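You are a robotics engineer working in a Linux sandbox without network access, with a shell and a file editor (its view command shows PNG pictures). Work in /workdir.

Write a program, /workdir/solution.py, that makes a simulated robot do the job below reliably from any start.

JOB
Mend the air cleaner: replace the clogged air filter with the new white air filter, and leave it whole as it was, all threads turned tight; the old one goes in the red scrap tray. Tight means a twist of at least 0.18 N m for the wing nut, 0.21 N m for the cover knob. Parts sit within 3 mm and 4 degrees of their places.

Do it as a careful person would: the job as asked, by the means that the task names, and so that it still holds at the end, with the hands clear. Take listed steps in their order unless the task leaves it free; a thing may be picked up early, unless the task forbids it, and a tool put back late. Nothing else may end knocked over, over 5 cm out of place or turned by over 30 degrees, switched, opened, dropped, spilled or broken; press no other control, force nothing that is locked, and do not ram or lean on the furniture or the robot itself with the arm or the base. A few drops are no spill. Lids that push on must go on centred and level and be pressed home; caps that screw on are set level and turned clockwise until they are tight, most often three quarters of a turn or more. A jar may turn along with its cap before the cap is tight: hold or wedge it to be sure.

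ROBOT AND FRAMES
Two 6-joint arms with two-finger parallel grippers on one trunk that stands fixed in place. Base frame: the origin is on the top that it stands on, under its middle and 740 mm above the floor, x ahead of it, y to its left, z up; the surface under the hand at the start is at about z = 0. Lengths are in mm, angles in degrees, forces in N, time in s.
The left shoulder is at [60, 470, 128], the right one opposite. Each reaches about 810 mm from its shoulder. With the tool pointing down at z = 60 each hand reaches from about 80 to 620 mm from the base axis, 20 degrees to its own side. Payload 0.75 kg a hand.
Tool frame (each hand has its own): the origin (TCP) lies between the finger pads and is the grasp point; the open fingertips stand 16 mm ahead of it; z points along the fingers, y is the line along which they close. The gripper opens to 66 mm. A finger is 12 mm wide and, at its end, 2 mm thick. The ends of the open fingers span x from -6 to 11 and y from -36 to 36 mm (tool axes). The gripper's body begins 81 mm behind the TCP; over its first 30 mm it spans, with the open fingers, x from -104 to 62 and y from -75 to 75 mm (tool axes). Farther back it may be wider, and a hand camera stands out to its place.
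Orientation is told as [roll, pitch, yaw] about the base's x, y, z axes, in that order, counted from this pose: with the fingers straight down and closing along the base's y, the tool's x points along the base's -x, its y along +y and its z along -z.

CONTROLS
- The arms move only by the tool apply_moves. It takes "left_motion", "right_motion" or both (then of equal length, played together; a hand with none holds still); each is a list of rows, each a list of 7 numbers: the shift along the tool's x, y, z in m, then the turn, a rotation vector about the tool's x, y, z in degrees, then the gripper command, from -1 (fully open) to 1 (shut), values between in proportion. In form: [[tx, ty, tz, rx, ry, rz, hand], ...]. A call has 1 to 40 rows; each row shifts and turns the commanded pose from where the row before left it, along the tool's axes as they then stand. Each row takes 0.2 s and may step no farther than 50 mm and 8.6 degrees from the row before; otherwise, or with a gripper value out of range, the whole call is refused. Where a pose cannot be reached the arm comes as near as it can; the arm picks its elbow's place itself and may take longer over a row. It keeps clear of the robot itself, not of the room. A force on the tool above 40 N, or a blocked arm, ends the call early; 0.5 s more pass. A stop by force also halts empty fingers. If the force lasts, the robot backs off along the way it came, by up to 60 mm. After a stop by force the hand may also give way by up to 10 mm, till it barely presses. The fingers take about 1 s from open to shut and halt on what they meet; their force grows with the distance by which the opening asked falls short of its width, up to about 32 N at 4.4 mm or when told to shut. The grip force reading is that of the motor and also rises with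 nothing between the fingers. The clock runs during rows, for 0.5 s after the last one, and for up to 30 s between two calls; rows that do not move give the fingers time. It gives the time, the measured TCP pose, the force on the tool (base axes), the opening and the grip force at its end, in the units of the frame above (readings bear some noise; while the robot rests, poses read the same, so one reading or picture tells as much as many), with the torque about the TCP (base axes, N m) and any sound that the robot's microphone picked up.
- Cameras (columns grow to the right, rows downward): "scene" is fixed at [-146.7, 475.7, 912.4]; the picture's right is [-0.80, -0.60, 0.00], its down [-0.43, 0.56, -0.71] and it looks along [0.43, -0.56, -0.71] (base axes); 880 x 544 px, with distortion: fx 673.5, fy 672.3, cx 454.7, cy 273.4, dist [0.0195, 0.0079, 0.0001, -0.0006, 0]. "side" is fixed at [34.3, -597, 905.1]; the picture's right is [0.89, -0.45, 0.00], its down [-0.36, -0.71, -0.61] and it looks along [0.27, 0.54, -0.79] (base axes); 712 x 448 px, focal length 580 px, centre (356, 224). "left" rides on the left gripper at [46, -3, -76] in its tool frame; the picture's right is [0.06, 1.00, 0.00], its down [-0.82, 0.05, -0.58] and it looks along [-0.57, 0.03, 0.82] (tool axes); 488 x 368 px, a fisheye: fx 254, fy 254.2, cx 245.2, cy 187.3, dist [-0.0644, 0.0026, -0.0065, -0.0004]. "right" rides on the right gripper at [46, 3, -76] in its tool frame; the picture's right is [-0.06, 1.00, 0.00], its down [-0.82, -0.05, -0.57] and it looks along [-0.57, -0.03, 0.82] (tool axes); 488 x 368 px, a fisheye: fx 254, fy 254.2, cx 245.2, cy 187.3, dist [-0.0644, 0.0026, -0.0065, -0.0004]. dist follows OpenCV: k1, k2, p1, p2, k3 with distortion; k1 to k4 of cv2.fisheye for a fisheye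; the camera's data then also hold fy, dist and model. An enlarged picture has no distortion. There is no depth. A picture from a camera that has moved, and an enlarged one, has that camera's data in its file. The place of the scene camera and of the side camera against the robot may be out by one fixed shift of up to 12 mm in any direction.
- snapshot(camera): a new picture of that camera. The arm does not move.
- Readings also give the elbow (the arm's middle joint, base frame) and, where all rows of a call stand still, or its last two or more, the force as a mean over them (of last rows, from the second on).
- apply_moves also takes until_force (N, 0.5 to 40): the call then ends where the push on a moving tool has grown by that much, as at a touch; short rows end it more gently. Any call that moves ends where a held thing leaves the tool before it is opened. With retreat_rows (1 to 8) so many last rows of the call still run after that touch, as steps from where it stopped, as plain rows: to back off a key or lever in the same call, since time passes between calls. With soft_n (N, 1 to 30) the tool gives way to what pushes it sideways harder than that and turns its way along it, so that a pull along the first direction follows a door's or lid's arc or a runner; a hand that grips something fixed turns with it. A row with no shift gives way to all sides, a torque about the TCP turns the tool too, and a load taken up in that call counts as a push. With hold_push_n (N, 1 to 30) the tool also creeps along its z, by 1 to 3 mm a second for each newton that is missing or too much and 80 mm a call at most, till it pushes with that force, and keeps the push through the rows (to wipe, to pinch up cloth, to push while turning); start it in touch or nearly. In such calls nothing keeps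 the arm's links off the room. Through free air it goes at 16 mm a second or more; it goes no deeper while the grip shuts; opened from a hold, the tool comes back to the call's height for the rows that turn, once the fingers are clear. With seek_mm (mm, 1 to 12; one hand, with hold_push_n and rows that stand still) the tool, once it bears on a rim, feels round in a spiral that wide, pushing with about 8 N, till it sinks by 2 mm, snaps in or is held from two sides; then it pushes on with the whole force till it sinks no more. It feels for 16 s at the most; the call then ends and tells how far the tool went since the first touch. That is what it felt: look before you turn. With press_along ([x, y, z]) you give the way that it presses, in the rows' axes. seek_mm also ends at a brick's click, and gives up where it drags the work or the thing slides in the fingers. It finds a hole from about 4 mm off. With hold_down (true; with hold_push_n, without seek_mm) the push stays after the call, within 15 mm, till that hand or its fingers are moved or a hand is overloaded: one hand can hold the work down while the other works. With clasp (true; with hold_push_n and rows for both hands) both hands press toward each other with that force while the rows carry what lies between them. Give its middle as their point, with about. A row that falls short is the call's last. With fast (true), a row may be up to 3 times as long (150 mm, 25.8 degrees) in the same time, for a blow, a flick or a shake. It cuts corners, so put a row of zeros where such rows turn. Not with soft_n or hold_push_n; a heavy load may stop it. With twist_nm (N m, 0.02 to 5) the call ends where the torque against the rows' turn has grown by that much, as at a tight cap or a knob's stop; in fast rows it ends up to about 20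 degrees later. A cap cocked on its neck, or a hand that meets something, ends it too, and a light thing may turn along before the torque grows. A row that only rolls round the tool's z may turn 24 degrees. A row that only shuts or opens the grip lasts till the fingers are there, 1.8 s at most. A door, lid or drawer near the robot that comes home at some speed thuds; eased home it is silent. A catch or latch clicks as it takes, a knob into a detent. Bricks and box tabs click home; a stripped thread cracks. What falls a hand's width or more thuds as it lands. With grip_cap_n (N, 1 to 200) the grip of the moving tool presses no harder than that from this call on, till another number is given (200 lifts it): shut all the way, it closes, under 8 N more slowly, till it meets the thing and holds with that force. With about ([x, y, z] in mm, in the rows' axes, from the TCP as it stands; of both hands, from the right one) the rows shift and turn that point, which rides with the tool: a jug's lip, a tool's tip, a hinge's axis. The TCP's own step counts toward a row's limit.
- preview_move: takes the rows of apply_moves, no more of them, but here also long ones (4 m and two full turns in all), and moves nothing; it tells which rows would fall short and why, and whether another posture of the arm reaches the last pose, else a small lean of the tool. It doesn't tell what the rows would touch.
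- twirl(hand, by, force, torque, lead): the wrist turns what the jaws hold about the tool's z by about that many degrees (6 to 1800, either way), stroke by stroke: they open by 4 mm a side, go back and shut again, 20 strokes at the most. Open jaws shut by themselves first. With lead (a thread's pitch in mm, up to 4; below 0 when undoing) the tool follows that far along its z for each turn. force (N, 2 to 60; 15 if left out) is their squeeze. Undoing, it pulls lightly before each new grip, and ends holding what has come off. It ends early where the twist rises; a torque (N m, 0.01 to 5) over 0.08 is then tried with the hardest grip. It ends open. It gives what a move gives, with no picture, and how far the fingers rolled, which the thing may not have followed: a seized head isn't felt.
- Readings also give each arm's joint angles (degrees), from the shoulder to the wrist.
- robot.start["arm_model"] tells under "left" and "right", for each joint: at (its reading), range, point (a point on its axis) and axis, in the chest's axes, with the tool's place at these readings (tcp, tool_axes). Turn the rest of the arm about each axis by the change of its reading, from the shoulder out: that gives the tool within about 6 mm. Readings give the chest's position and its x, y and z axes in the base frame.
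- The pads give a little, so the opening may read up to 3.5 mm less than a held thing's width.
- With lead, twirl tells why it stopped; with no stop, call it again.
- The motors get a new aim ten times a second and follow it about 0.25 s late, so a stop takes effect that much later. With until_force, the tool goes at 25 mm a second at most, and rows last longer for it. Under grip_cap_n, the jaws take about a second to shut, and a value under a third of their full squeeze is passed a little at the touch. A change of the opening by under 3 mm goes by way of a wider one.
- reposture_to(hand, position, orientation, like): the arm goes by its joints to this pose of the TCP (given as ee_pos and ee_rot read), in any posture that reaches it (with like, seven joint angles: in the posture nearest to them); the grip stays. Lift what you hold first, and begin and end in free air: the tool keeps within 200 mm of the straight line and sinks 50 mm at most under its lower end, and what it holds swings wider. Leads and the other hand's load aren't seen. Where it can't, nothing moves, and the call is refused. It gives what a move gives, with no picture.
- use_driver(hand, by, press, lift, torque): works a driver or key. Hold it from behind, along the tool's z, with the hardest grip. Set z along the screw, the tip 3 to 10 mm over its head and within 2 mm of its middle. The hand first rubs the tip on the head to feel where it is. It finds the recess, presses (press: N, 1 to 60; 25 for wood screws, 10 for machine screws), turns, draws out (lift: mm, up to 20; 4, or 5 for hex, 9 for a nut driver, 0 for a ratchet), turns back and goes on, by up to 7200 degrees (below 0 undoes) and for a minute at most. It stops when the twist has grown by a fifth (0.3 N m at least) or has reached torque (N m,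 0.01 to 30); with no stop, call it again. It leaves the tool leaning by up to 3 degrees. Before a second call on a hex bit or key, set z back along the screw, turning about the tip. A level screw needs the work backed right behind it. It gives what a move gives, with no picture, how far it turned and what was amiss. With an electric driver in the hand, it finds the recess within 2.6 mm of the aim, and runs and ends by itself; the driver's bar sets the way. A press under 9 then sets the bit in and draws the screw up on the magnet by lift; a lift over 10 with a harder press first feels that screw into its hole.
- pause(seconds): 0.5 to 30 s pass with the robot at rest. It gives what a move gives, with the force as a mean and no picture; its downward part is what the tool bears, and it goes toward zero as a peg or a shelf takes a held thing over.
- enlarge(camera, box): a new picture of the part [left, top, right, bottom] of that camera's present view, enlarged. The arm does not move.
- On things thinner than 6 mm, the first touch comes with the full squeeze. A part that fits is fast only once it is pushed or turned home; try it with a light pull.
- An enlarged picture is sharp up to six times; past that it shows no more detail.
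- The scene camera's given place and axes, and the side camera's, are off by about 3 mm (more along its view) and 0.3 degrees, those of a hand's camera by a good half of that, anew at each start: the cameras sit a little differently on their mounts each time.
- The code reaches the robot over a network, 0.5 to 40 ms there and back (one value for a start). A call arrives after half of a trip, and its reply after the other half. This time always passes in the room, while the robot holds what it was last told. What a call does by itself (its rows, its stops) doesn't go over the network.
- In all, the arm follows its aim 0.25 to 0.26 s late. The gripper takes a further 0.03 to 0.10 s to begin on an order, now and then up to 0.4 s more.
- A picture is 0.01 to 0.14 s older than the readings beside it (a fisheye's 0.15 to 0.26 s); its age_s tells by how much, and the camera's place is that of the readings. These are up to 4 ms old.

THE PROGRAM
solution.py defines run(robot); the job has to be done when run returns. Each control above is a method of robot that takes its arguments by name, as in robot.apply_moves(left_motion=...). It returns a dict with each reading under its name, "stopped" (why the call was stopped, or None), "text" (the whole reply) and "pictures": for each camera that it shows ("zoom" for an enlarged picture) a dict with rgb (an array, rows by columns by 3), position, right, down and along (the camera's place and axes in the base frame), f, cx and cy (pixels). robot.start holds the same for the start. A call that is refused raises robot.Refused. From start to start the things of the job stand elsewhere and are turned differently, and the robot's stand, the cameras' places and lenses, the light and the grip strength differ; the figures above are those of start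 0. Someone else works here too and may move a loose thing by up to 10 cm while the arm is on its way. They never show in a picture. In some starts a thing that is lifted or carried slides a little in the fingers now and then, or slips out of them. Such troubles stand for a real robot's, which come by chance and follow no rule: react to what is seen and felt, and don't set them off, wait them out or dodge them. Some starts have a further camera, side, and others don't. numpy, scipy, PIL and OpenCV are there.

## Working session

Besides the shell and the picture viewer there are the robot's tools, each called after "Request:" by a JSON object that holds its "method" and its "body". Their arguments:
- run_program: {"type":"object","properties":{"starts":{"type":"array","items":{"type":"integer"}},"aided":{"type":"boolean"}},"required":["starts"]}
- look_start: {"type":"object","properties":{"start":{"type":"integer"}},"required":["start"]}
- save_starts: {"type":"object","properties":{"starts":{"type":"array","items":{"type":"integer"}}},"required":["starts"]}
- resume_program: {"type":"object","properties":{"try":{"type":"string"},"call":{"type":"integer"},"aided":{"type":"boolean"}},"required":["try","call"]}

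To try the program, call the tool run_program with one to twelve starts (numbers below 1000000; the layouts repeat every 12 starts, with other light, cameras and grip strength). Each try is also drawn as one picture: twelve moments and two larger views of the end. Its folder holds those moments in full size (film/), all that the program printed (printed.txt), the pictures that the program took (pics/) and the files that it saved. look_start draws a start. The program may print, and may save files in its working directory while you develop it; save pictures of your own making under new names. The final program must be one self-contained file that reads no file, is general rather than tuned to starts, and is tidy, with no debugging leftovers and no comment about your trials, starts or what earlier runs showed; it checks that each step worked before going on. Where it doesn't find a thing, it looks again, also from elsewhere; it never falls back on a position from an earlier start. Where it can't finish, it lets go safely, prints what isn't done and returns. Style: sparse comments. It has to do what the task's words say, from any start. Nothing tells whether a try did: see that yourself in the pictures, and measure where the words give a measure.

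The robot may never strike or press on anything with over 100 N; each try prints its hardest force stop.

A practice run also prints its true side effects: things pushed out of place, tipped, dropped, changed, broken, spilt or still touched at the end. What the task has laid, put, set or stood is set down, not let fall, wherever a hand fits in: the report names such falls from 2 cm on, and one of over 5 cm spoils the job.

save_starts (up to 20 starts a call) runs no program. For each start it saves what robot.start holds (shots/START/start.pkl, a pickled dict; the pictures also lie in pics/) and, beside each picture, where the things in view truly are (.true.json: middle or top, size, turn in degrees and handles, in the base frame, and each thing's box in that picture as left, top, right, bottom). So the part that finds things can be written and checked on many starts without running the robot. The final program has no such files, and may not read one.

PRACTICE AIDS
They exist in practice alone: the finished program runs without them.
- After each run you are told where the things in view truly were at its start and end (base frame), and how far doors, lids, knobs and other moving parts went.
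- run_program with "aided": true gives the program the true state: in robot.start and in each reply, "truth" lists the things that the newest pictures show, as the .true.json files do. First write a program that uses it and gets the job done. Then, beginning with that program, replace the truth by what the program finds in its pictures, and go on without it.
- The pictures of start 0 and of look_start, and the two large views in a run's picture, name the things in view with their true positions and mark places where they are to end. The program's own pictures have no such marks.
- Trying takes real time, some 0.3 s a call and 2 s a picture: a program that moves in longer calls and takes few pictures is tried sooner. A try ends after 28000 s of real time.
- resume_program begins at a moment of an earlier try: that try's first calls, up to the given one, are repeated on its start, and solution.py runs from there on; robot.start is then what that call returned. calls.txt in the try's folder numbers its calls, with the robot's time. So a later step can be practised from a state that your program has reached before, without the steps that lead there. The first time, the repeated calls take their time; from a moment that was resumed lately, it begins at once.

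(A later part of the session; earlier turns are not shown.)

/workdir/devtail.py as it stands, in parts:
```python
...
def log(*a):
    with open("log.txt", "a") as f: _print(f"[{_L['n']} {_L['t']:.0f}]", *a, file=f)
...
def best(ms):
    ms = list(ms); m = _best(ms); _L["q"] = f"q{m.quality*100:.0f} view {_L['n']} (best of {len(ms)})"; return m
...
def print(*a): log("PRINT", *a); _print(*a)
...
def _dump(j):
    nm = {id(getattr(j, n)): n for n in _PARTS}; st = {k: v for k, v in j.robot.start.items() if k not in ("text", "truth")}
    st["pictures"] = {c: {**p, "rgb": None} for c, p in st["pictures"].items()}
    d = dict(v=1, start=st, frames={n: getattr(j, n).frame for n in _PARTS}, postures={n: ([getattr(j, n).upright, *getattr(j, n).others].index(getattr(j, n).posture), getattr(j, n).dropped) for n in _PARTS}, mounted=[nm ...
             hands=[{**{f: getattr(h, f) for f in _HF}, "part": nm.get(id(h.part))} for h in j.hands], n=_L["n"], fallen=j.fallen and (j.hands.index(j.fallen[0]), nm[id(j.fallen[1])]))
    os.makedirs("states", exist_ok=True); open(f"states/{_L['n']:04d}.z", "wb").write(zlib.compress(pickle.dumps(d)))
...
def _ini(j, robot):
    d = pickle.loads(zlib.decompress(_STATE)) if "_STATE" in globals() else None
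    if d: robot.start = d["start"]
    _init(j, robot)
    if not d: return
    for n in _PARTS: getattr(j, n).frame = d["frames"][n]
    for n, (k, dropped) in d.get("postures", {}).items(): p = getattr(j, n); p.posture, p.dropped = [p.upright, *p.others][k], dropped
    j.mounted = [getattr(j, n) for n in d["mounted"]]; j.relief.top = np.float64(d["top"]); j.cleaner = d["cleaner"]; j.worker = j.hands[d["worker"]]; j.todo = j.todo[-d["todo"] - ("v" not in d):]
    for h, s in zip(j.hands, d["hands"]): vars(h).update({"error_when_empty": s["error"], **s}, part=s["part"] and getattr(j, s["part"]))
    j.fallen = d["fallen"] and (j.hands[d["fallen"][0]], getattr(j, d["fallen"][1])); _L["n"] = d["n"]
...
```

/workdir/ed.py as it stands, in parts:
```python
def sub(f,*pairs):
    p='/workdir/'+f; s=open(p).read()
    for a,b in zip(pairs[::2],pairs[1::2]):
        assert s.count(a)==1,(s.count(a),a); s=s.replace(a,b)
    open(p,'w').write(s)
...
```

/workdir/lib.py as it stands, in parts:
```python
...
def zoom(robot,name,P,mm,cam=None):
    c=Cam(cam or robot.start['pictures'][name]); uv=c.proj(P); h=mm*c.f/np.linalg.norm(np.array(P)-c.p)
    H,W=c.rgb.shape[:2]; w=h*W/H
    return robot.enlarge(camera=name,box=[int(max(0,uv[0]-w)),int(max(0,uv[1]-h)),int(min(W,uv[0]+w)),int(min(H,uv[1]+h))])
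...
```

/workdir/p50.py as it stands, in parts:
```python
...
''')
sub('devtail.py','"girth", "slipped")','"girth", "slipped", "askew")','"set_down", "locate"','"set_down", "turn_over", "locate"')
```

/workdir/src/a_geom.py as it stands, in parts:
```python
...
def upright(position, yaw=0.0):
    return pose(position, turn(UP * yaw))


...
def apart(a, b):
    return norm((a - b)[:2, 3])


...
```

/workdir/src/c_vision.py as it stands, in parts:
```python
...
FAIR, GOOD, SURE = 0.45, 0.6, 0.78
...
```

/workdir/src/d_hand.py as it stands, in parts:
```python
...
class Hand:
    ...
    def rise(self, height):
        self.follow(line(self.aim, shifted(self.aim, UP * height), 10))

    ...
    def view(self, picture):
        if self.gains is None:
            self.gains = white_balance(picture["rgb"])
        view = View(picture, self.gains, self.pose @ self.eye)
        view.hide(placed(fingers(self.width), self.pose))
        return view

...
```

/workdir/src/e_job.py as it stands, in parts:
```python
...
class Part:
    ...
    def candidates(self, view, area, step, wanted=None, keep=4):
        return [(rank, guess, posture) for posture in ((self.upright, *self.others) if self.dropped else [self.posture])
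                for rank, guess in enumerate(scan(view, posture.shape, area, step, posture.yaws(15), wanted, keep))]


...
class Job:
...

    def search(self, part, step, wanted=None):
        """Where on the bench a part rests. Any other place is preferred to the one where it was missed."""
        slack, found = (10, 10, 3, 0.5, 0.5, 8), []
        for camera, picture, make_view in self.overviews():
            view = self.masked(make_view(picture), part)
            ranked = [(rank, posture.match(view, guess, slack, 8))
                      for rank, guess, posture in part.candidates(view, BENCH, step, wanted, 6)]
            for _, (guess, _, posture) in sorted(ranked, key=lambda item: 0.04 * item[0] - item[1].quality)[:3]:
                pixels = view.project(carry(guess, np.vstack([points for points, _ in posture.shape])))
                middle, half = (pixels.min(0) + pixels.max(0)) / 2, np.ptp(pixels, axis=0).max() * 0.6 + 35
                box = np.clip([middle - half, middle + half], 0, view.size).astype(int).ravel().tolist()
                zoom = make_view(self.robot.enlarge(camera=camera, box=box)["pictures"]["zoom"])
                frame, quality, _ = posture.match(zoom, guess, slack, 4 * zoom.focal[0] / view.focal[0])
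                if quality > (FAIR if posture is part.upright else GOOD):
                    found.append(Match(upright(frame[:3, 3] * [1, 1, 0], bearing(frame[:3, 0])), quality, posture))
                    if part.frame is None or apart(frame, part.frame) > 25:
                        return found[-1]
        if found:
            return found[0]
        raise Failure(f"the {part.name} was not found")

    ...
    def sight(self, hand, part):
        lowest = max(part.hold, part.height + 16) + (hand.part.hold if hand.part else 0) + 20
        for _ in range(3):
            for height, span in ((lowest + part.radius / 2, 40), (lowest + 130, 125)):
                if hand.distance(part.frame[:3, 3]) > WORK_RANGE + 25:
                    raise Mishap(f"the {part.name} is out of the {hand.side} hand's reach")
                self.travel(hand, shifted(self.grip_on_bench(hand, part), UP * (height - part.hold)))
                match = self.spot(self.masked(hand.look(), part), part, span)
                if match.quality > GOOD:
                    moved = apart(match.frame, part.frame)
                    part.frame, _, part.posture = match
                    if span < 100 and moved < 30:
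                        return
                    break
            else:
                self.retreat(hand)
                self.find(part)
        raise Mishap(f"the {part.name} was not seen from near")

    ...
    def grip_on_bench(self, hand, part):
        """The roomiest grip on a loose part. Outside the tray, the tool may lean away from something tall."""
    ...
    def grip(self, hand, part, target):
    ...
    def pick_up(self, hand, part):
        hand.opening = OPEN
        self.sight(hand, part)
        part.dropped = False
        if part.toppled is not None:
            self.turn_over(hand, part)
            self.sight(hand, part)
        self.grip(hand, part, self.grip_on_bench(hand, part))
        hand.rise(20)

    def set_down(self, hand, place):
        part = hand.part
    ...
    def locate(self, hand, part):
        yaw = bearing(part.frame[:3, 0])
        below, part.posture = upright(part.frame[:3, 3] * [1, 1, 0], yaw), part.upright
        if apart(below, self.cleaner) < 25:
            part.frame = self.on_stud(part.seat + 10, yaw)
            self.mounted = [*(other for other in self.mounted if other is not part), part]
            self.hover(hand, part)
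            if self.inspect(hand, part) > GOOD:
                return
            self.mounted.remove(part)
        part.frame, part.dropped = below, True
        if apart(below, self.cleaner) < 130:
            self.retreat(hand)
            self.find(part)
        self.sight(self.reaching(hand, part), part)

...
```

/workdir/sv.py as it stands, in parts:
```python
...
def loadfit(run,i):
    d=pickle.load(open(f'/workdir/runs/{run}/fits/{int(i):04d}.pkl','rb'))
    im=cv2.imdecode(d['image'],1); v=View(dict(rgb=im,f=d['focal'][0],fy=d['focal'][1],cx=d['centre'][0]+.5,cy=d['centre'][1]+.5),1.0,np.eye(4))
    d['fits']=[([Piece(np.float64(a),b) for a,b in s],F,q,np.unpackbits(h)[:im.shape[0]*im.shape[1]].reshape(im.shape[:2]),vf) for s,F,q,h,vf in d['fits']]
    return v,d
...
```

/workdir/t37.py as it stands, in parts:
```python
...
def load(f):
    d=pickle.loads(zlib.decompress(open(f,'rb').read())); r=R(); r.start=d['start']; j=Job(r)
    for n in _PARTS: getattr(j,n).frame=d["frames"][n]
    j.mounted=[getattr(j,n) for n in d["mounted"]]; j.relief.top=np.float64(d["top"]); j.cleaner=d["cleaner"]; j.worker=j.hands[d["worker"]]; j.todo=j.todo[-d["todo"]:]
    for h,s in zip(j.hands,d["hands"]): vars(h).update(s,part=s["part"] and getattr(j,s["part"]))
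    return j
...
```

View /workdir/pics/m.png

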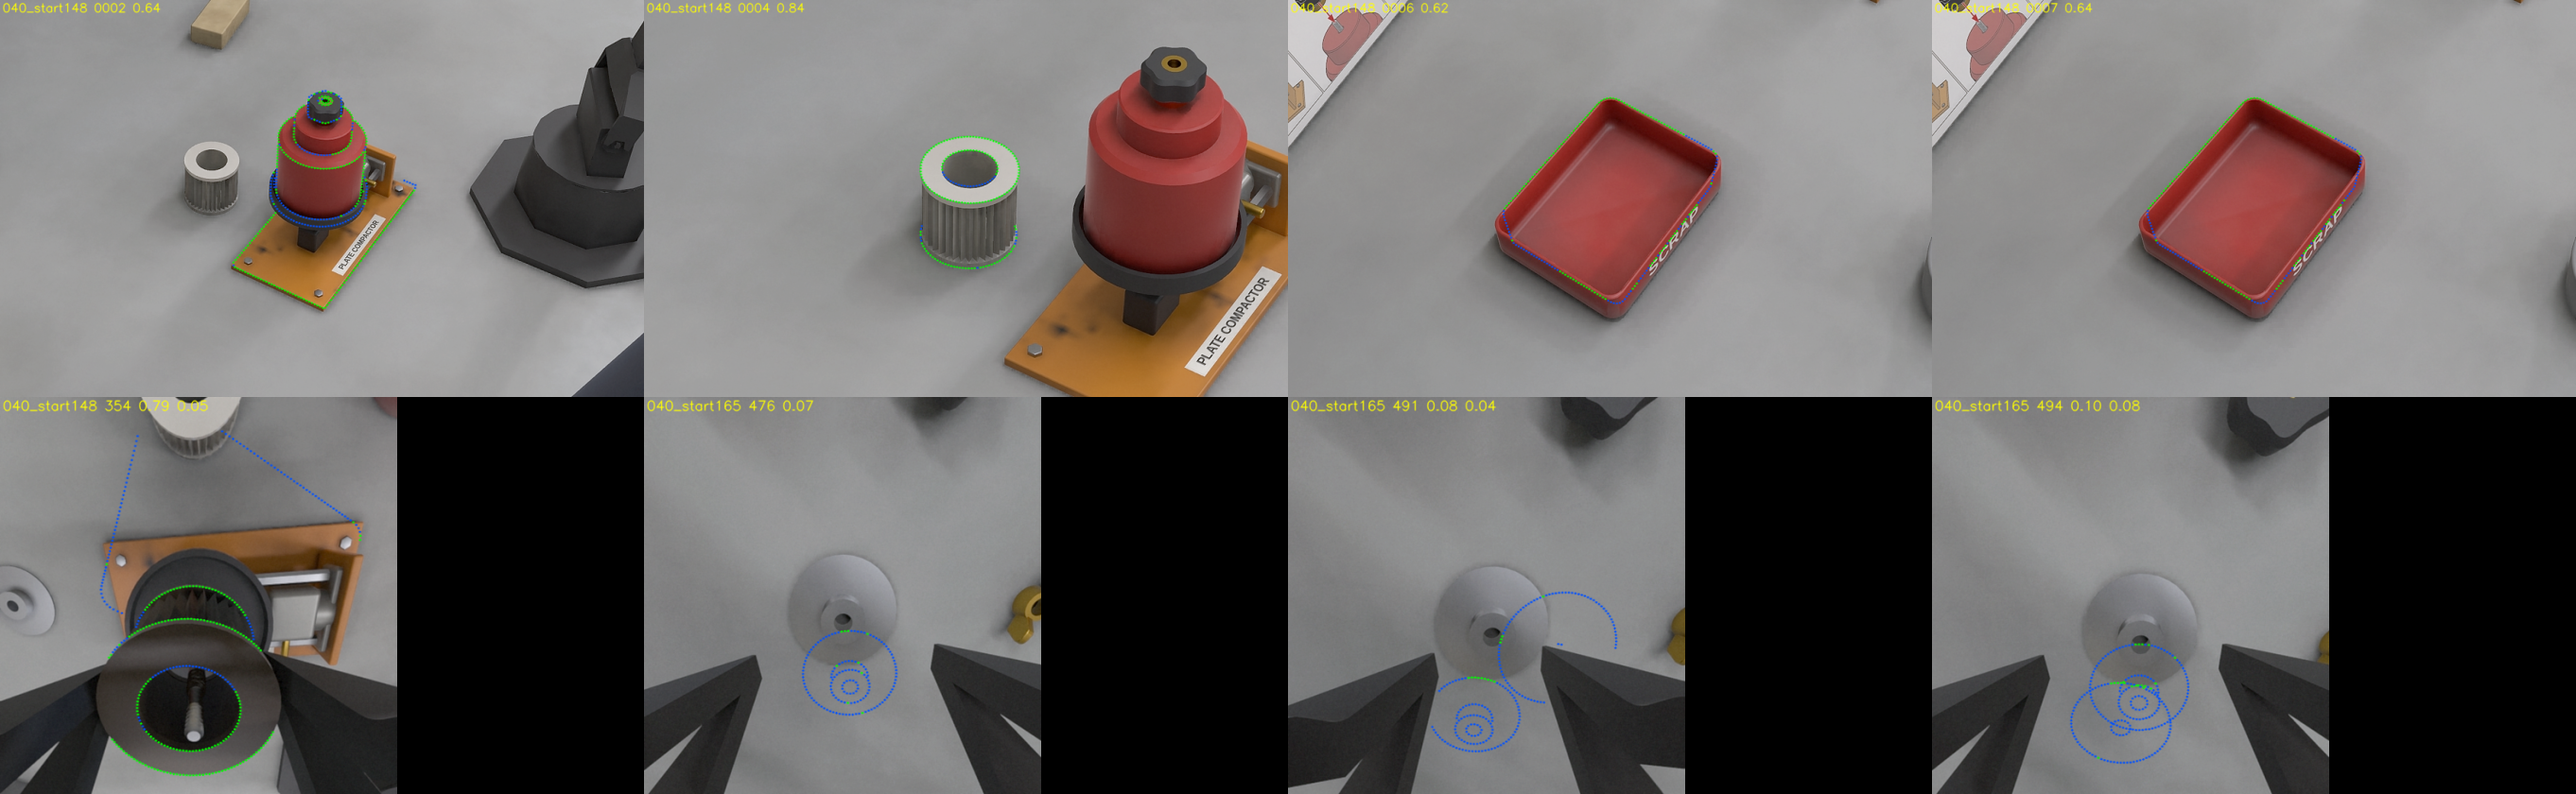

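```bash
cd /workdir && python3 - <<'E'
from sv import *
for i in (6,7,8):
    v,d=loadfit('040_start148',i)
    for s,F,q,h,vf in d['fits']: print(i,F[:3,3],round(q,2))
E
diff <(cat src_031/e_job.py | grep -v '"""') <(cat src/e_job.py | grep -v '"""') | head -260
```

```text
6 [286.2   80.94 -20.56] 0.62
7 [286.48  80.66 -21.12] 0.64
8 [ 260.3  -292.77    3.39] 0.45
5,6c5
< class Part:
<     name: str
---
> class Posture:
8d6
<     seat: float = 0             # height of its foot in the cleaner
14,18c12
<     entry: float = STUD_TIP     # height of its foot when its hole begins to guide it
<     bore: float = 0             # height of that hole above its foot
<     pitch: float = 0
<     thread: float = 0           # how far it rises before its thread lets go
<     torque: float = 0           # what the wrist must read when it is tight, friction included
---
>     aside: float = 0            # how far the grip lies off its axis
20c14
<     frame: np.ndarray = None
---
>     toppled: np.ndarray = None  # where the upright frame has come to lie
34c28,29
<         match = fit(view, self.shape, guess, slack, reach)
---
>         frame, quality, _ = fit(view, self.shape, guess, slack, reach)
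>         plausible = frame[2, 3] > -8
36,39c31,33
<             top = view.pick(view.image, view.project(carry(match.frame, revolve((21, self.height)))))
<             if self.white != (np.median(top) > 0.73 * np.percentile(view.image[::4, ::4], 75)):
<                 return Match(guess, 0.0)
<         return match
---
>             top = view.pick(view.image, view.project(carry(frame, revolve((21, self.height)))))
>             plausible &= self.white == (np.median(top) > 0.73 * np.percentile(view.image[::4, ::4], 75))
>         return Match(frame, quality, self) if plausible else Match(guess, 0.0, self)
42,48c36,59
< class Plate(Part):
<     def match(self, view, guess, slack, reach=16):
<         guess = guess if guess[2, 2] > 0 else guess @ UPTURN
<         match, other = (fit(view, shape, guess, slack, reach) for shape in (PLATE, UPTURNED_PLATE))
<         if match.quality < min(other.quality, SURE) and other.frame[2, 3] > -8:
<             return Match(other.frame @ UPTURN, other.quality)
<         return match
---
> @dataclass(eq=False)
> class Part:
>     name: str
>     upright: Posture
>     others: tuple = ()          # the postures in which a fall may leave it
>     seat: float = 0             # height of its foot in the cleaner
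>     entry: float = STUD_TIP     # height of its foot when its hole begins to guide it
>     bore: float = 0             # height of that hole above its foot
>     pitch: float = 0
>     thread: float = 0           # how far it rises before its thread lets go
>     torque: float = 0           # what the wrist must read when it is tight, friction included
>     frame: np.ndarray = None
>     posture: Posture = None
>     dropped: bool = False
> 
>     def __post_init__(self):
>         self.posture = self.posture or self.upright
> 
>     def __getattr__(self, name):
>         return getattr(self.posture, name)
> 
>     def candidates(self, view, area, step, wanted=None, keep=4):
>         return [(rank, guess, posture) for posture in ((self.upright, *self.others) if self.dropped else [self.posture])
>                 for rank, guess in enumerate(scan(view, posture.shape, area, step, posture.yaws(15), wanted, keep))]
57c68
< MEETING_POINT = (330.0, 0.0, 330.0)
---
> MEETING_POINT = (300.0, 0.0, 380.0)
64,72c75,90
<         self.new = Part("new filter", NEW_FILTER, seat=72, hold=44, width=54, entry=82, white=True)
<         self.old = Part("clogged filter", OLD_FILTER, seat=72, hold=44, width=54, white=False)
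<         self.plate = Plate("filter plate", PLATE, seat=122, hold=19.5, width=22, clear=40)
<         self.nut = Part("wing nut", NUT, seat=135, hold=21, width=15, clear=46, period=180, play=25,
<                         pitch=1.25, thread=7.5, torque=0.33)
<         self.cover = Part("cover", COVER, seat=72, hold=90, width=51, entry=87.5, bore=85)
<         self.knob = Part("cover knob", KNOB, seat=160, hold=22, width=28, clear=44, period=60,
<                          pitch=1.0, thread=7.0, torque=0.37)
<         self.tray = Part("scrap tray", TRAY, period=180)
---
>         laid_new = Posture(LAID_NEW_FILTER, hold=32, width=53, period=180, toppled=FILTER_LAID)
>         laid_old = replace(laid_new, shape=LAID_OLD_FILTER)
>         upturned_plate = Posture(UPTURNED_PLATE, hold=21, width=56, toppled=PLATE_UPTURNED)
>         laid_cover = Posture(LAID_COVER, hold=45, width=51, period=360, toppled=COVER_LAID)
>         upturned_cover = Posture(UPTURNED_COVER, hold=85, width=2.5, clear=26, aside=38.7, toppled=COVER_UPTURNED)
>         self.new = Part("new filter", Posture(NEW_FILTER, hold=44, width=54, white=True), (laid_new,),
>                         seat=72, entry=82)
>         self.old = Part("clogged filter", Posture(OLD_FILTER, hold=44, width=54, white=False), (laid_old,), seat=72)
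>         self.plate = Part("filter plate", Posture(PLATE, hold=19.5, width=22, clear=40), (upturned_plate,), seat=122)
>         self.nut = Part("wing nut", Posture(NUT, hold=21, width=15, clear=46, period=180, play=25),
>                         seat=135, pitch=1.25, thread=7.5, torque=0.33)
>         self.cover = Part("cover", Posture(COVER, hold=90, width=51), (laid_cover, upturned_cover),
>                           seat=72, entry=87.5, bore=85)
>         self.knob = Part("cover knob", Posture(KNOB, hold=22, width=28, clear=44, period=60),
>                          seat=160, pitch=1.0, thread=7.0, torque=0.37)
>         self.tray = Part("scrap tray", Posture(TRAY, period=180))
96a115
>             view.hide(placed(BASE[1:], self.cleaner))
104d122
<         corners = np.vstack([points for points, _ in part.shape])
108,112c126,129
<             guesses = scan(view, part.shape, BENCH, step, part.yaws(15), wanted, 6)
<             matches = [part.match(view, guess, slack, 8) for guess in guesses]
<             for rank in np.argsort([0.04 * rank - match.quality for rank, match in enumerate(matches)])[:3]:
<                 guess = matches[rank].frame
<                 pixels = view.project(carry(guess, corners))
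---
>             ranked = [(rank, posture.match(view, guess, slack, 8))
>                       for rank, guess, posture in part.candidates(view, BENCH, step, wanted, 6)]
>             for _, (guess, _, posture) in sorted(ranked, key=lambda item: 0.04 * item[0] - item[1].quality)[:3]:
>                 pixels = view.project(carry(guess, np.vstack([points for points, _ in posture.shape])))
116,119c133,136
<                 match = part.match(zoom, guess, slack, 4 * zoom.focal[0] / view.focal[0])
<                 if match.quality > FAIR:
<                     found.append(upright(match.frame[:3, 3] * [1, 1, 0], bearing(match.frame[:3, 0])))
<                     if part.frame is None or apart(found[-1], part.frame) > 25:
---
>                 frame, quality, _ = posture.match(zoom, guess, slack, 4 * zoom.focal[0] / view.focal[0])
>                 if quality > (FAIR if posture is part.upright else GOOD):
>                     found.append(Match(upright(frame[:3, 3] * [1, 1, 0], bearing(frame[:3, 0])), quality, posture))
>                     if part.frame is None or apart(frame, part.frame) > 25:
127c144
<         part.frame = self.search(part, np.clip(part.radius / 8, 2.5, 9), colour)
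---
>         part.frame, _, part.posture = self.search(part, np.clip(part.radius / 8, 2.5, 9), colour)
141,142c158,162
<         view, shape = hand.look(), self.assembly(unsure)
<         match = fit(view, shape, self.cleaner, (3, 3, 3, 1, 1, 1), 6 if hand.part else 12)
---
>         view, shape, slack = hand.look(), self.assembly(unsure), (3, 3, 3, 1, 1, 1)
>         match = fit(view, shape, self.cleaner, slack, 6 if hand.part else 12)
>         if match.quality < 0.88:
>             guesses = [shifted(self.cleaner, offset) for offset in block((-5, 0, 5), (-5, 0, 5), [0])]
>             match = prefer(match, best_fit(view, shape, guesses, slack, 12))
177c197
<         if match.quality < SURE:
---
>         if match.quality < SURE or part.dropped:
179,180c199,201
<             guesses = scan(view, part.shape, area, np.clip(part.radius / 9, 2, 7), part.yaws(15))
<             match = best(part.match(view, guess, slack) for guess in [match.frame, *guesses])
---
>             candidates = part.candidates(view, area, np.clip(part.upright.radius / 9, 2, 7))
>             match = best(posture.match(view, guess, slack)
>                          for _, guess, posture in [(0, match.frame, match.posture), *candidates])
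193c214
<                     part.frame = match.frame
---
>                     part.frame, _, part.posture = match
213c234
<         self.cleaner = self.search(Part("air cleaner", self.assembly(), period=360), 7, RED)
---
>         self.cleaner = self.search(Part("air cleaner", Posture(self.assembly(), period=360)), 7, RED).frame
257c278
<         if tilt_of(hand.pose) > 50:
---
>         if tilt_of(hand.pose) > 35 and hand.pose[2, 3] > MEETING_POINT[2] - 60:
261a283,285
>         underside = revolve((0, foot), (20, foot), (40, foot), (60, 15), (80, 45), (100, 81), (128, 81), n=24)
>         swept = np.linspace(start, end, 40)[:, None] * [1, 1, 0] + underside
>         touch = (self.heights(10)(swept) - underside[:, 2]).max(1)
263,265c287
<             underside = revolve((0, foot), (20, foot), (40, foot), (60, 15), (80, 45), (100, 81), (128, 81), n=24)
<             swept = np.linspace(start, end, 40)[:, None] * [1, 1, 0] + underside
<             level = np.clip((self.heights(10)(swept) - underside[:, 2]).max() + 20, TALLEST - foot, 300)
---
>             level = np.clip(touch.max() + 20, TALLEST - foot, 300)
272c294
<         unsure = min(TALLEST - foot, hand.pose[2, 3]) - end[2]
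---
>         unsure = min(max(TALLEST - foot, touch[-1] + 5), hand.pose[2, 3]) - end[2]
296c318
<         options = [frame @ upright(UP * part.hold, yaw) @ pose((PAD, 0, 0), DOWN)
---
>         options = [frame @ upright(UP * part.hold, yaw) @ pose((PAD, part.aside, 0), DOWN)
298c320
<         return [grip for grip in options if abs(hand.wrist_at(grip)) < 160]
---
>         return [grip for grip in options if abs(hand.wrist_at(grip)) < 160] or options
306c328,329
<         return tools[np.argmin(crowding + [abs(hand.wrist_at(tool)) / 10 + 22 * tilt_of(tool) for tool in tools])]
---
>         effort = [abs(hand.wrist_at(tool)) / 10 + 440 * (tilt_of(tool) > 12) for tool in tools]
>         return tools[np.argmin(crowding + effort)]
309,311c332,333
<         place, yaw = part.frame[:3, 3], bearing(part.frame[:3, 0])
<         grips = self.grips(hand, part, upright(place, yaw))
<         if apart(part.frame, self.tray.frame) > self.tray.radius:
---
>         grips = self.grips(hand, part, part.frame)
>         if part.toppled is None and apart(part.frame, self.tray.frame) > self.tray.radius:
314c336,337
<                 grips += [grip @ lean for grip in self.grips(hand, part, upright(place, yaw + play)) for lean in leans]
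---
>                 frame = part.frame @ upright((0, 0, 0), play)
>                 grips += [grip @ lean for grip in self.grips(hand, part, frame) for lean in leans]
356c379,380
<         if part.frame[2, 2] < 0:
---
>         part.dropped = False
>         if part.toppled is not None:
377c401
<     def turn_over(self, giver, plate):
---
>     def turn_over(self, giver, part):
379,380c403
<         by_rim = Part(plate.name, UPTURNED_PLATE, hold=21, width=56, frame=plate.frame @ UPTURN)
<         self.grip(giver, by_rim, self.grip_on_bench(giver, by_rim))
---
>         self.grip(giver, part, self.grip_on_bench(giver, part))
382,383c405,408
<         giver.move(pose(MEETING_POINT, turn((-90 * side, 0, 0)) @ DOWN @ turn(-90 * side * UP)))
<         held, facing = giver.held @ UPTURN, turn((90 * side, 0, 0))
---
>         facing = turn((side * norm(turn_vector(part.toppled[:3, :3])) / 2, 0, 0))
>         giver.move(pose(MEETING_POINT, facing.T @ DOWN @ turn(90 * side * UP)))
>         ends = [giver.held @ upright((0, 0, 0), yaw) @ part.toppled for yaw in range(0, 360, part.period or 360)]
>         held = max(ends, key=lambda end: end[:3, 2] @ facing[:, 2])
385,387c410,412
<         taker.opening = OPEN
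<         for distance in (60, 18, 1.5):
<             taker.approach(frame @ pose((PAD, 0, plate.hold + distance), DOWN), 1.2)
---
>         taker.opening, top = OPEN, part.upright.height
>         for height in (top + 65, top + 32, top + 27):
>             taker.approach(frame @ pose((PAD, 0, height), DOWN), 1.2)
389c414
<             frame, quality = best_fit(taker.look(), PLATE, guesses, (8, 8, 8, 5, 5, 1), 30)
---
>             frame, quality, _ = best_fit(taker.look(), part.upright.shape, guesses, (8, 8, 8, 5, 5, 1), 30)
391,394c416,420
<                 raise Mishap(f"the {taker.side} hand did not see the {plate.name}")
<         plate.frame = frame
<         if not taker.close_on(plate):
<             raise Mishap(f"the {taker.side} hand missed the {plate.name}")
---
>                 raise Mishap(f"the {taker.side} hand did not see the {part.name}")
>         depth = (inverse(frame) @ taker.pose)[2, 3] - part.upright.hold - 1.5
>         taker.follow(line(taker.aim, taker.aim @ pose(depth * UP), 5), until_force=11)
>         if not taker.close_on(replace(part, frame=frame, posture=part.upright)):
>             raise Mishap(f"the {taker.side} hand missed the {part.name}")
396c422,423
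<         self.set_down(taker, self.free_place(plate, [giver, taker], frame[:3, 3] * [1, 0, 0]))
---
>         taker.part, part.posture = part, part.upright
>         self.set_down(taker, self.free_place(part, [giver, taker], frame[:3, 3] * [1, 0, 0]))
548c575
<             elif part and part.shape is UPTURNED_PLATE:
---
>             elif part and part.toppled is not None:
550d576
<                 self.plate.frame = part.frame @ UPTURN
557c583
<         below = upright(part.frame[:3, 3] * [1, 1, 0], yaw)
---
>         below, part.posture = upright(part.frame[:3, 3] * [1, 1, 0], yaw), part.upright
565c591
<         part.frame = below
---
```

```bash
cd /workdir && python3 - <<'E'
from ed import *
sub('src/e_job.py',
'plausible = frame[2, 3] > -8','plausible = self.toppled is None or frame[2, 3] > -8',
'    dropped: bool = False\n','    doubts: tuple = ()          # after a fall: the postures that count against a match, once for each doubt\n',
'if self.dropped else [self.posture])','if self.doubts else [self.posture])',
'''                frame, quality, _ = posture.match(zoom, guess, slack, 4 * zoom.focal[0] / view.focal[0])
                if quality > (FAIR if posture is part.upright else GOOD):
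''','''                frame, quality, _ = posture.match(zoom, guess, slack, 4 * zoom.focal[0] / view.focal[0])
                if quality > (FAIR if posture is part.upright else GOOD) and self.has_room(part, frame):
''',
'''    def search(self, part, step, wanted=None):
''','''    def has_room(self, part, frame):
        return self.cleaner is None or apart(frame, self.cleaner) > part.upright.radius

    def search(self, part, step, wanted=None):
''',
'if match.quality < SURE or part.dropped:','if match.quality < SURE or part.doubts:',
'''            match = best(posture.match(view, guess, slack)
                         for _, guess, posture in [(0, match.frame, match.posture), *candidates])
''','''            matches = [match, *(posture.match(view, guess, slack) for _, guess, posture in candidates)]
            matches.append(match.posture.match(view, match.frame, slack))
            match = max(matches, key=lambda match: match.quality - 0.12 * part.doubts.count(match.posture))
''',
'''                if match.quality > GOOD:
                    moved''','''                if match.quality > GOOD and self.has_room(part, match.frame):
                    moved''',
'''        part.dropped = False
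''','''        if part.doubts:
            part.doubts += (part.posture,)
''',
'''        self.grip(hand, part, self.grip_on_bench(hand, part))
        hand.rise(20)
''','''        self.grip(hand, part, self.grip_on_bench(hand, part))
        part.doubts = ()
        hand.rise(20)
''',
'taker.part, part.posture = part, part.upright','taker.part, part.posture, part.doubts = part, part.upright, ()',
'part.frame, part.dropped = below, True','part.frame, part.doubts = below, part.others')
sub('src/e_job.py','''            matches = [match, *(posture.match(view, guess, slack) for _, guess, posture in candidates)]
            matches.append(match.posture.match(view, match.frame, slack))
''','''            matches = [posture.match(view, guess, slack)
                       for _, guess, posture in [(0, match.frame, match.posture), *candidates]]
''',
'''    doubts: tuple = ()          # after a fall: the postures that count against a match, once for each doubt
''','''    doubts: tuple = ()          # after a fall, postures that are less likely or in which a grip has failed
''')
sub('devtail.py','getattr(j, n).dropped) for n','[[getattr(j, n).upright, *getattr(j, n).others].index(x) for x in getattr(j, n).doubts]) for n',
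'p.posture, p.dropped = [p.upright, *p.others][k], dropped','A = [p.upright, *p.others]; p.posture, p.doubts = A[k], (tuple(A[i] for i in dropped) if isinstance(dropped, list) else p.others if dropped else ())')
E
grep -n "dropped" src/*.py; awk 'length>120' src/*.py
cat > t53.py <<'E'
from sv import *
from t37 import load
j=load('runs/040_start165/states/0484.z') if False else None
import zlib
class R: pass
def job(run):
    d=pickle.loads(zlib.decompress(open(sorted(glob.glob(f'runs/{run}/states/*.z'))[0],'rb').read())); r=R(); r.start=d['start']; return Job(r)
j=job('040_start165')
for run,name,truth,ids in (('040_start165','plate','upright',(491,494,504,517,524,528)),('037_start158','plate','upturned',(565,576)),('037_start158','plate','upright',(539,633)),
        ('037_start158','cover','upturned',(689,694,697)),('038_start158','cover','laid',(432,437)),('038_start158','cover','upright',(408,489)),('037_start158','new','laid',(437,444)),('037_start158','new','upright',(410,504)),('038_start158','old','laid',(576,582,602)),('038_start158','old','upright',(550,660))):
    p=getattr(j,name)
    for i in ids:
        v,d=loadfit(run,i); fs=d['fits']; fs=[f for f in fs if f[1][2,3]<40 and abs(f[1][0,3])>50] or fs; s,F,q,h,vf=max(fs,key=lambda f:f[2]); v.hidden=h; v.frame=vf
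        p.doubts=p.others; area=F[:2,3]+[[-45],[45]]
        c=p.candidates(v,area,np.clip(p.upright.radius/9,2,7)); out=[]
        for po in (p.upright,*p.others):
            ms=[po.match(v,g,(8,8,4,2,2,10)) for _,g,x in c if x is po]
            m=best(ms); out.append(f'{m.quality:.2f} z{m.frame[2,3]:.0f}')
        print(run,name,truth,i,out)
E
sed -i '/from t37/d;/if False/d' t53.py; time python3 t53.py
```

```text
040_start165 plate upright 491 ['0.67 z1', '0.15 z-1']
040_start165 plate upright 494 ['0.73 z1', '0.75 z-8']
040_start165 plate upright 504 ['0.75 z0', '0.20 z1']
040_start165 plate upright 517 ['0.82 z4', '0.74 z-3']
040_start165 plate upright 524 ['0.85 z5', '0.78 z-3']
040_start165 plate upright 528 ['0.73 z1', '0.63 z-8']
037_start158 plate upturned 565 ['0.66 z15', '0.99 z4']
037_start158 plate upturned 576 ['0.40 z-7', '0.95 z4']
037_start158 plate upright 539 ['0.88 z1', '0.14 z1']
037_start158 plate upright 633 ['0.95 z3', '0.84 z-7']
037_start158 cover upturned 689 ['0.38 z10', '0.27 z-3', '0.92 z0']
037_start158 cover upturned 694 ['0.25 z-1', '0.31 z-5', '0.85 z2']
037_start158 cover upturned 697 ['0.48 z23', '0.26 z-5', '0.88 z2']
038_start158 cover laid 432 ['0.29 z1', '1.00 z2', '0.25 z6']
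038_start158 cover laid 437 ['0.28 z3', '0.96 z4', '0.00 z0']
038_start158 cover upright 408 ['0.95 z-1', '0.25 z15', '0.00 z0']
038_start158 cover upright 489 ['0.90 z4', '0.29 z9', '0.00 z0']
037_start158 new laid 437 ['0.33 z1', '0.88 z4']
037_start158 new laid 444 ['0.30 z-1', '0.86 z5']
037_start158 new upright 410 ['1.00 z3', '0.23 z6']
037_start158 new upright 504 ['0.99 z5', '0.19 z-4']
038_start158 old laid 576 ['0.32 z0', '0.49 z-3']
038_start158 old laid 582 ['0.42 z1', '0.47 z7']
038_start158 old laid 602 ['0.29 z-1', '0.89 z-1']
038_start158 old upright 550 ['0.97 z5', '0.38 z-6']
038_start158 old upright 660 ['0.97 z-1', '0.29 z-4']
real	0m11.361s
user	0m11.164s
sys	0m0.107s
```

```bash
cd /workdir && python3 - <<'E'
import re,glob,collections
D=collections.defaultdict(list)
for f in sorted(glob.glob('runs/0*/log.txt')):
    if f[5:8] not in ('020','025','028','031','039','040'): continue
    for l in open(f):
        m=re.search(r'^\[(\d+).*?(spot|inspect|search): ([a-z ]+?) +(POSTURE\d )?\[.* q(\d+)',l)
        if m and not m.group(4): D[m.group(2),m.group(3)].append((int(m.group(5)),f[5:8]+'_'+f[14:17],m.group(1)))
        m=re.search(r'^\[(\d+).*observe: .* q(\d+)(.*)',l)
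        if m: D['observe','held' if 'held' in m.group(3) else 'empty'].append((int(m.group(2)),f[5:8]+'_'+f[14:17],m.group(1)))
        m=re.search(r'^\[(\d+).*look: in hand .* q(\d+)',l)
        if m: D['in hand',''].append((int(m.group(2)),f[5:8]+'_'+f[14:17],m.group(1)))
for k,v in sorted(D.items()):
    v=sorted(x for x in v if x[0]>=(40 if k[0]=='spot' else 0)); print(k,len(v),'median',v[len(v)//2][0],' '.join(f'{a}:{b}@{c}' for a,b,c in v[:7]))
E
```

```text
('in hand', '') 1691 median 91 34:028_151@575 36:028_151@549 38:028_151@525 38:028_151@532 38:028_151@538 38:028_151@560 39:028_151@569
('inspect', 'clogged filter') 69 median 92 86:025_139@334 88:020_130@339 89:025_142@333 89:028_151@341 90:020_123@345 90:020_126@338 90:025_138@355
('inspect', 'cover') 136 median 85 77:028_152@132 79:031_161@125 79:031_167@136 80:031_158@1047 80:031_160@122 80:031_165@121 80:039_171@744
('inspect', 'cover knob') 1300 median 89 80:025_134@867 82:020_121@38 82:020_125@773 82:025_140@52 82:031_158@32 83:025_142@776 83:039_169@861
('inspect', 'filter plate') 143 median 89 67:028_148@349 68:028_148@323 68:028_148@326 68:028_148@368 69:028_148@337 70:028_148@360 75:039_173@501
('inspect', 'new filter') 68 median 99 99:020_120@443 99:020_121@514 99:020_122@425 99:020_123@434 99:020_124@429 99:020_125@427 99:020_126@432
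('inspect', 'wing nut') 2032 median 93 74:031_167@179 75:028_152@558 75:028_155@164 75:040_120@205 76:028_146@694 77:025_143@173 77:028_153@167
('observe', 'empty') 3958 median 90 64:020_122@615 65:020_122@569 65:020_122@624 65:031_166@669 66:020_122@587 66:020_122@606 66:031_158@299
('observe', 'held') 1205 median 93 54:031_158@518 55:031_158@453 55:031_158@505 56:031_158@498 56:031_158@526 57:031_158@438 57:031_158@485
('search', 'air cleaner') 70 median 69 55:025_140@2 57:025_143@2 60:025_134@2 60:039_174@2 61:020_124@2 61:039_175@2 62:031_162@2
('search', 'clogged filter') 1 median 94 94:028_153@366
('search', 'cover') 7 median 45 26:031_157@978 28:031_157@1055 45:031_157@823 45:031_157@883 47:031_157@754 47:031_157@840 53:031_157@864
('search', 'new filter') 70 median 72 47:025_143@8 48:025_138@4 51:039_179@4 52:039_175@4 53:020_131@4 53:040_131@4 54:028_145@4
('search', 'scrap tray') 70 median 73 45:040_148@8 47:025_133@6 47:039_179@6 49:039_172@11 53:031_163@6 54:020_127@6 54:031_167@10
('spot', 'clogged filter') 157 median 98 50:028_153@360 85:039_176@379 86:039_168@461 88:028_152@369 91:020_120@378 91:028_155@853 91:039_173@855
('spot', 'cover') 95 median 88 43:031_157@831 46:031_157@871 46:031_157@894 46:031_157@989 47:031_157@765 49:031_157@912 50:031_157@777
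('spot', 'cover knob') 67 median 96 87:039_175@757 90:020_130@715 90:025_138@795 90:039_171@752 91:031_159@713 92:039_168@827 93:028_151@826
('spot', 'filter plate') 79 median 82 62:031_162@471 63:031_158@801 67:039_178@461 68:040_131@527 69:028_146@478 69:031_162@352 69:031_167@506
('spot', 'new filter') 87 median 98 90:040_157@435 91:031_157@405 93:031_157@440 93:039_179@440 94:020_128@420 94:025_133@417 94:025_141@435
('spot', 'scrap tray') 189 median 100 83:031_161@379 84:040_148@402 85:025_137@370 86:020_127@393 86:039_173@388 87:040_120@413 87:040_129@373
('spot', 'wing nut') 72 median 94 73:025_140@510 79:031_160@479 80:031_167@545 84:040_120@520 85:025_132@493 85:028_146@525 86:025_138@532
```

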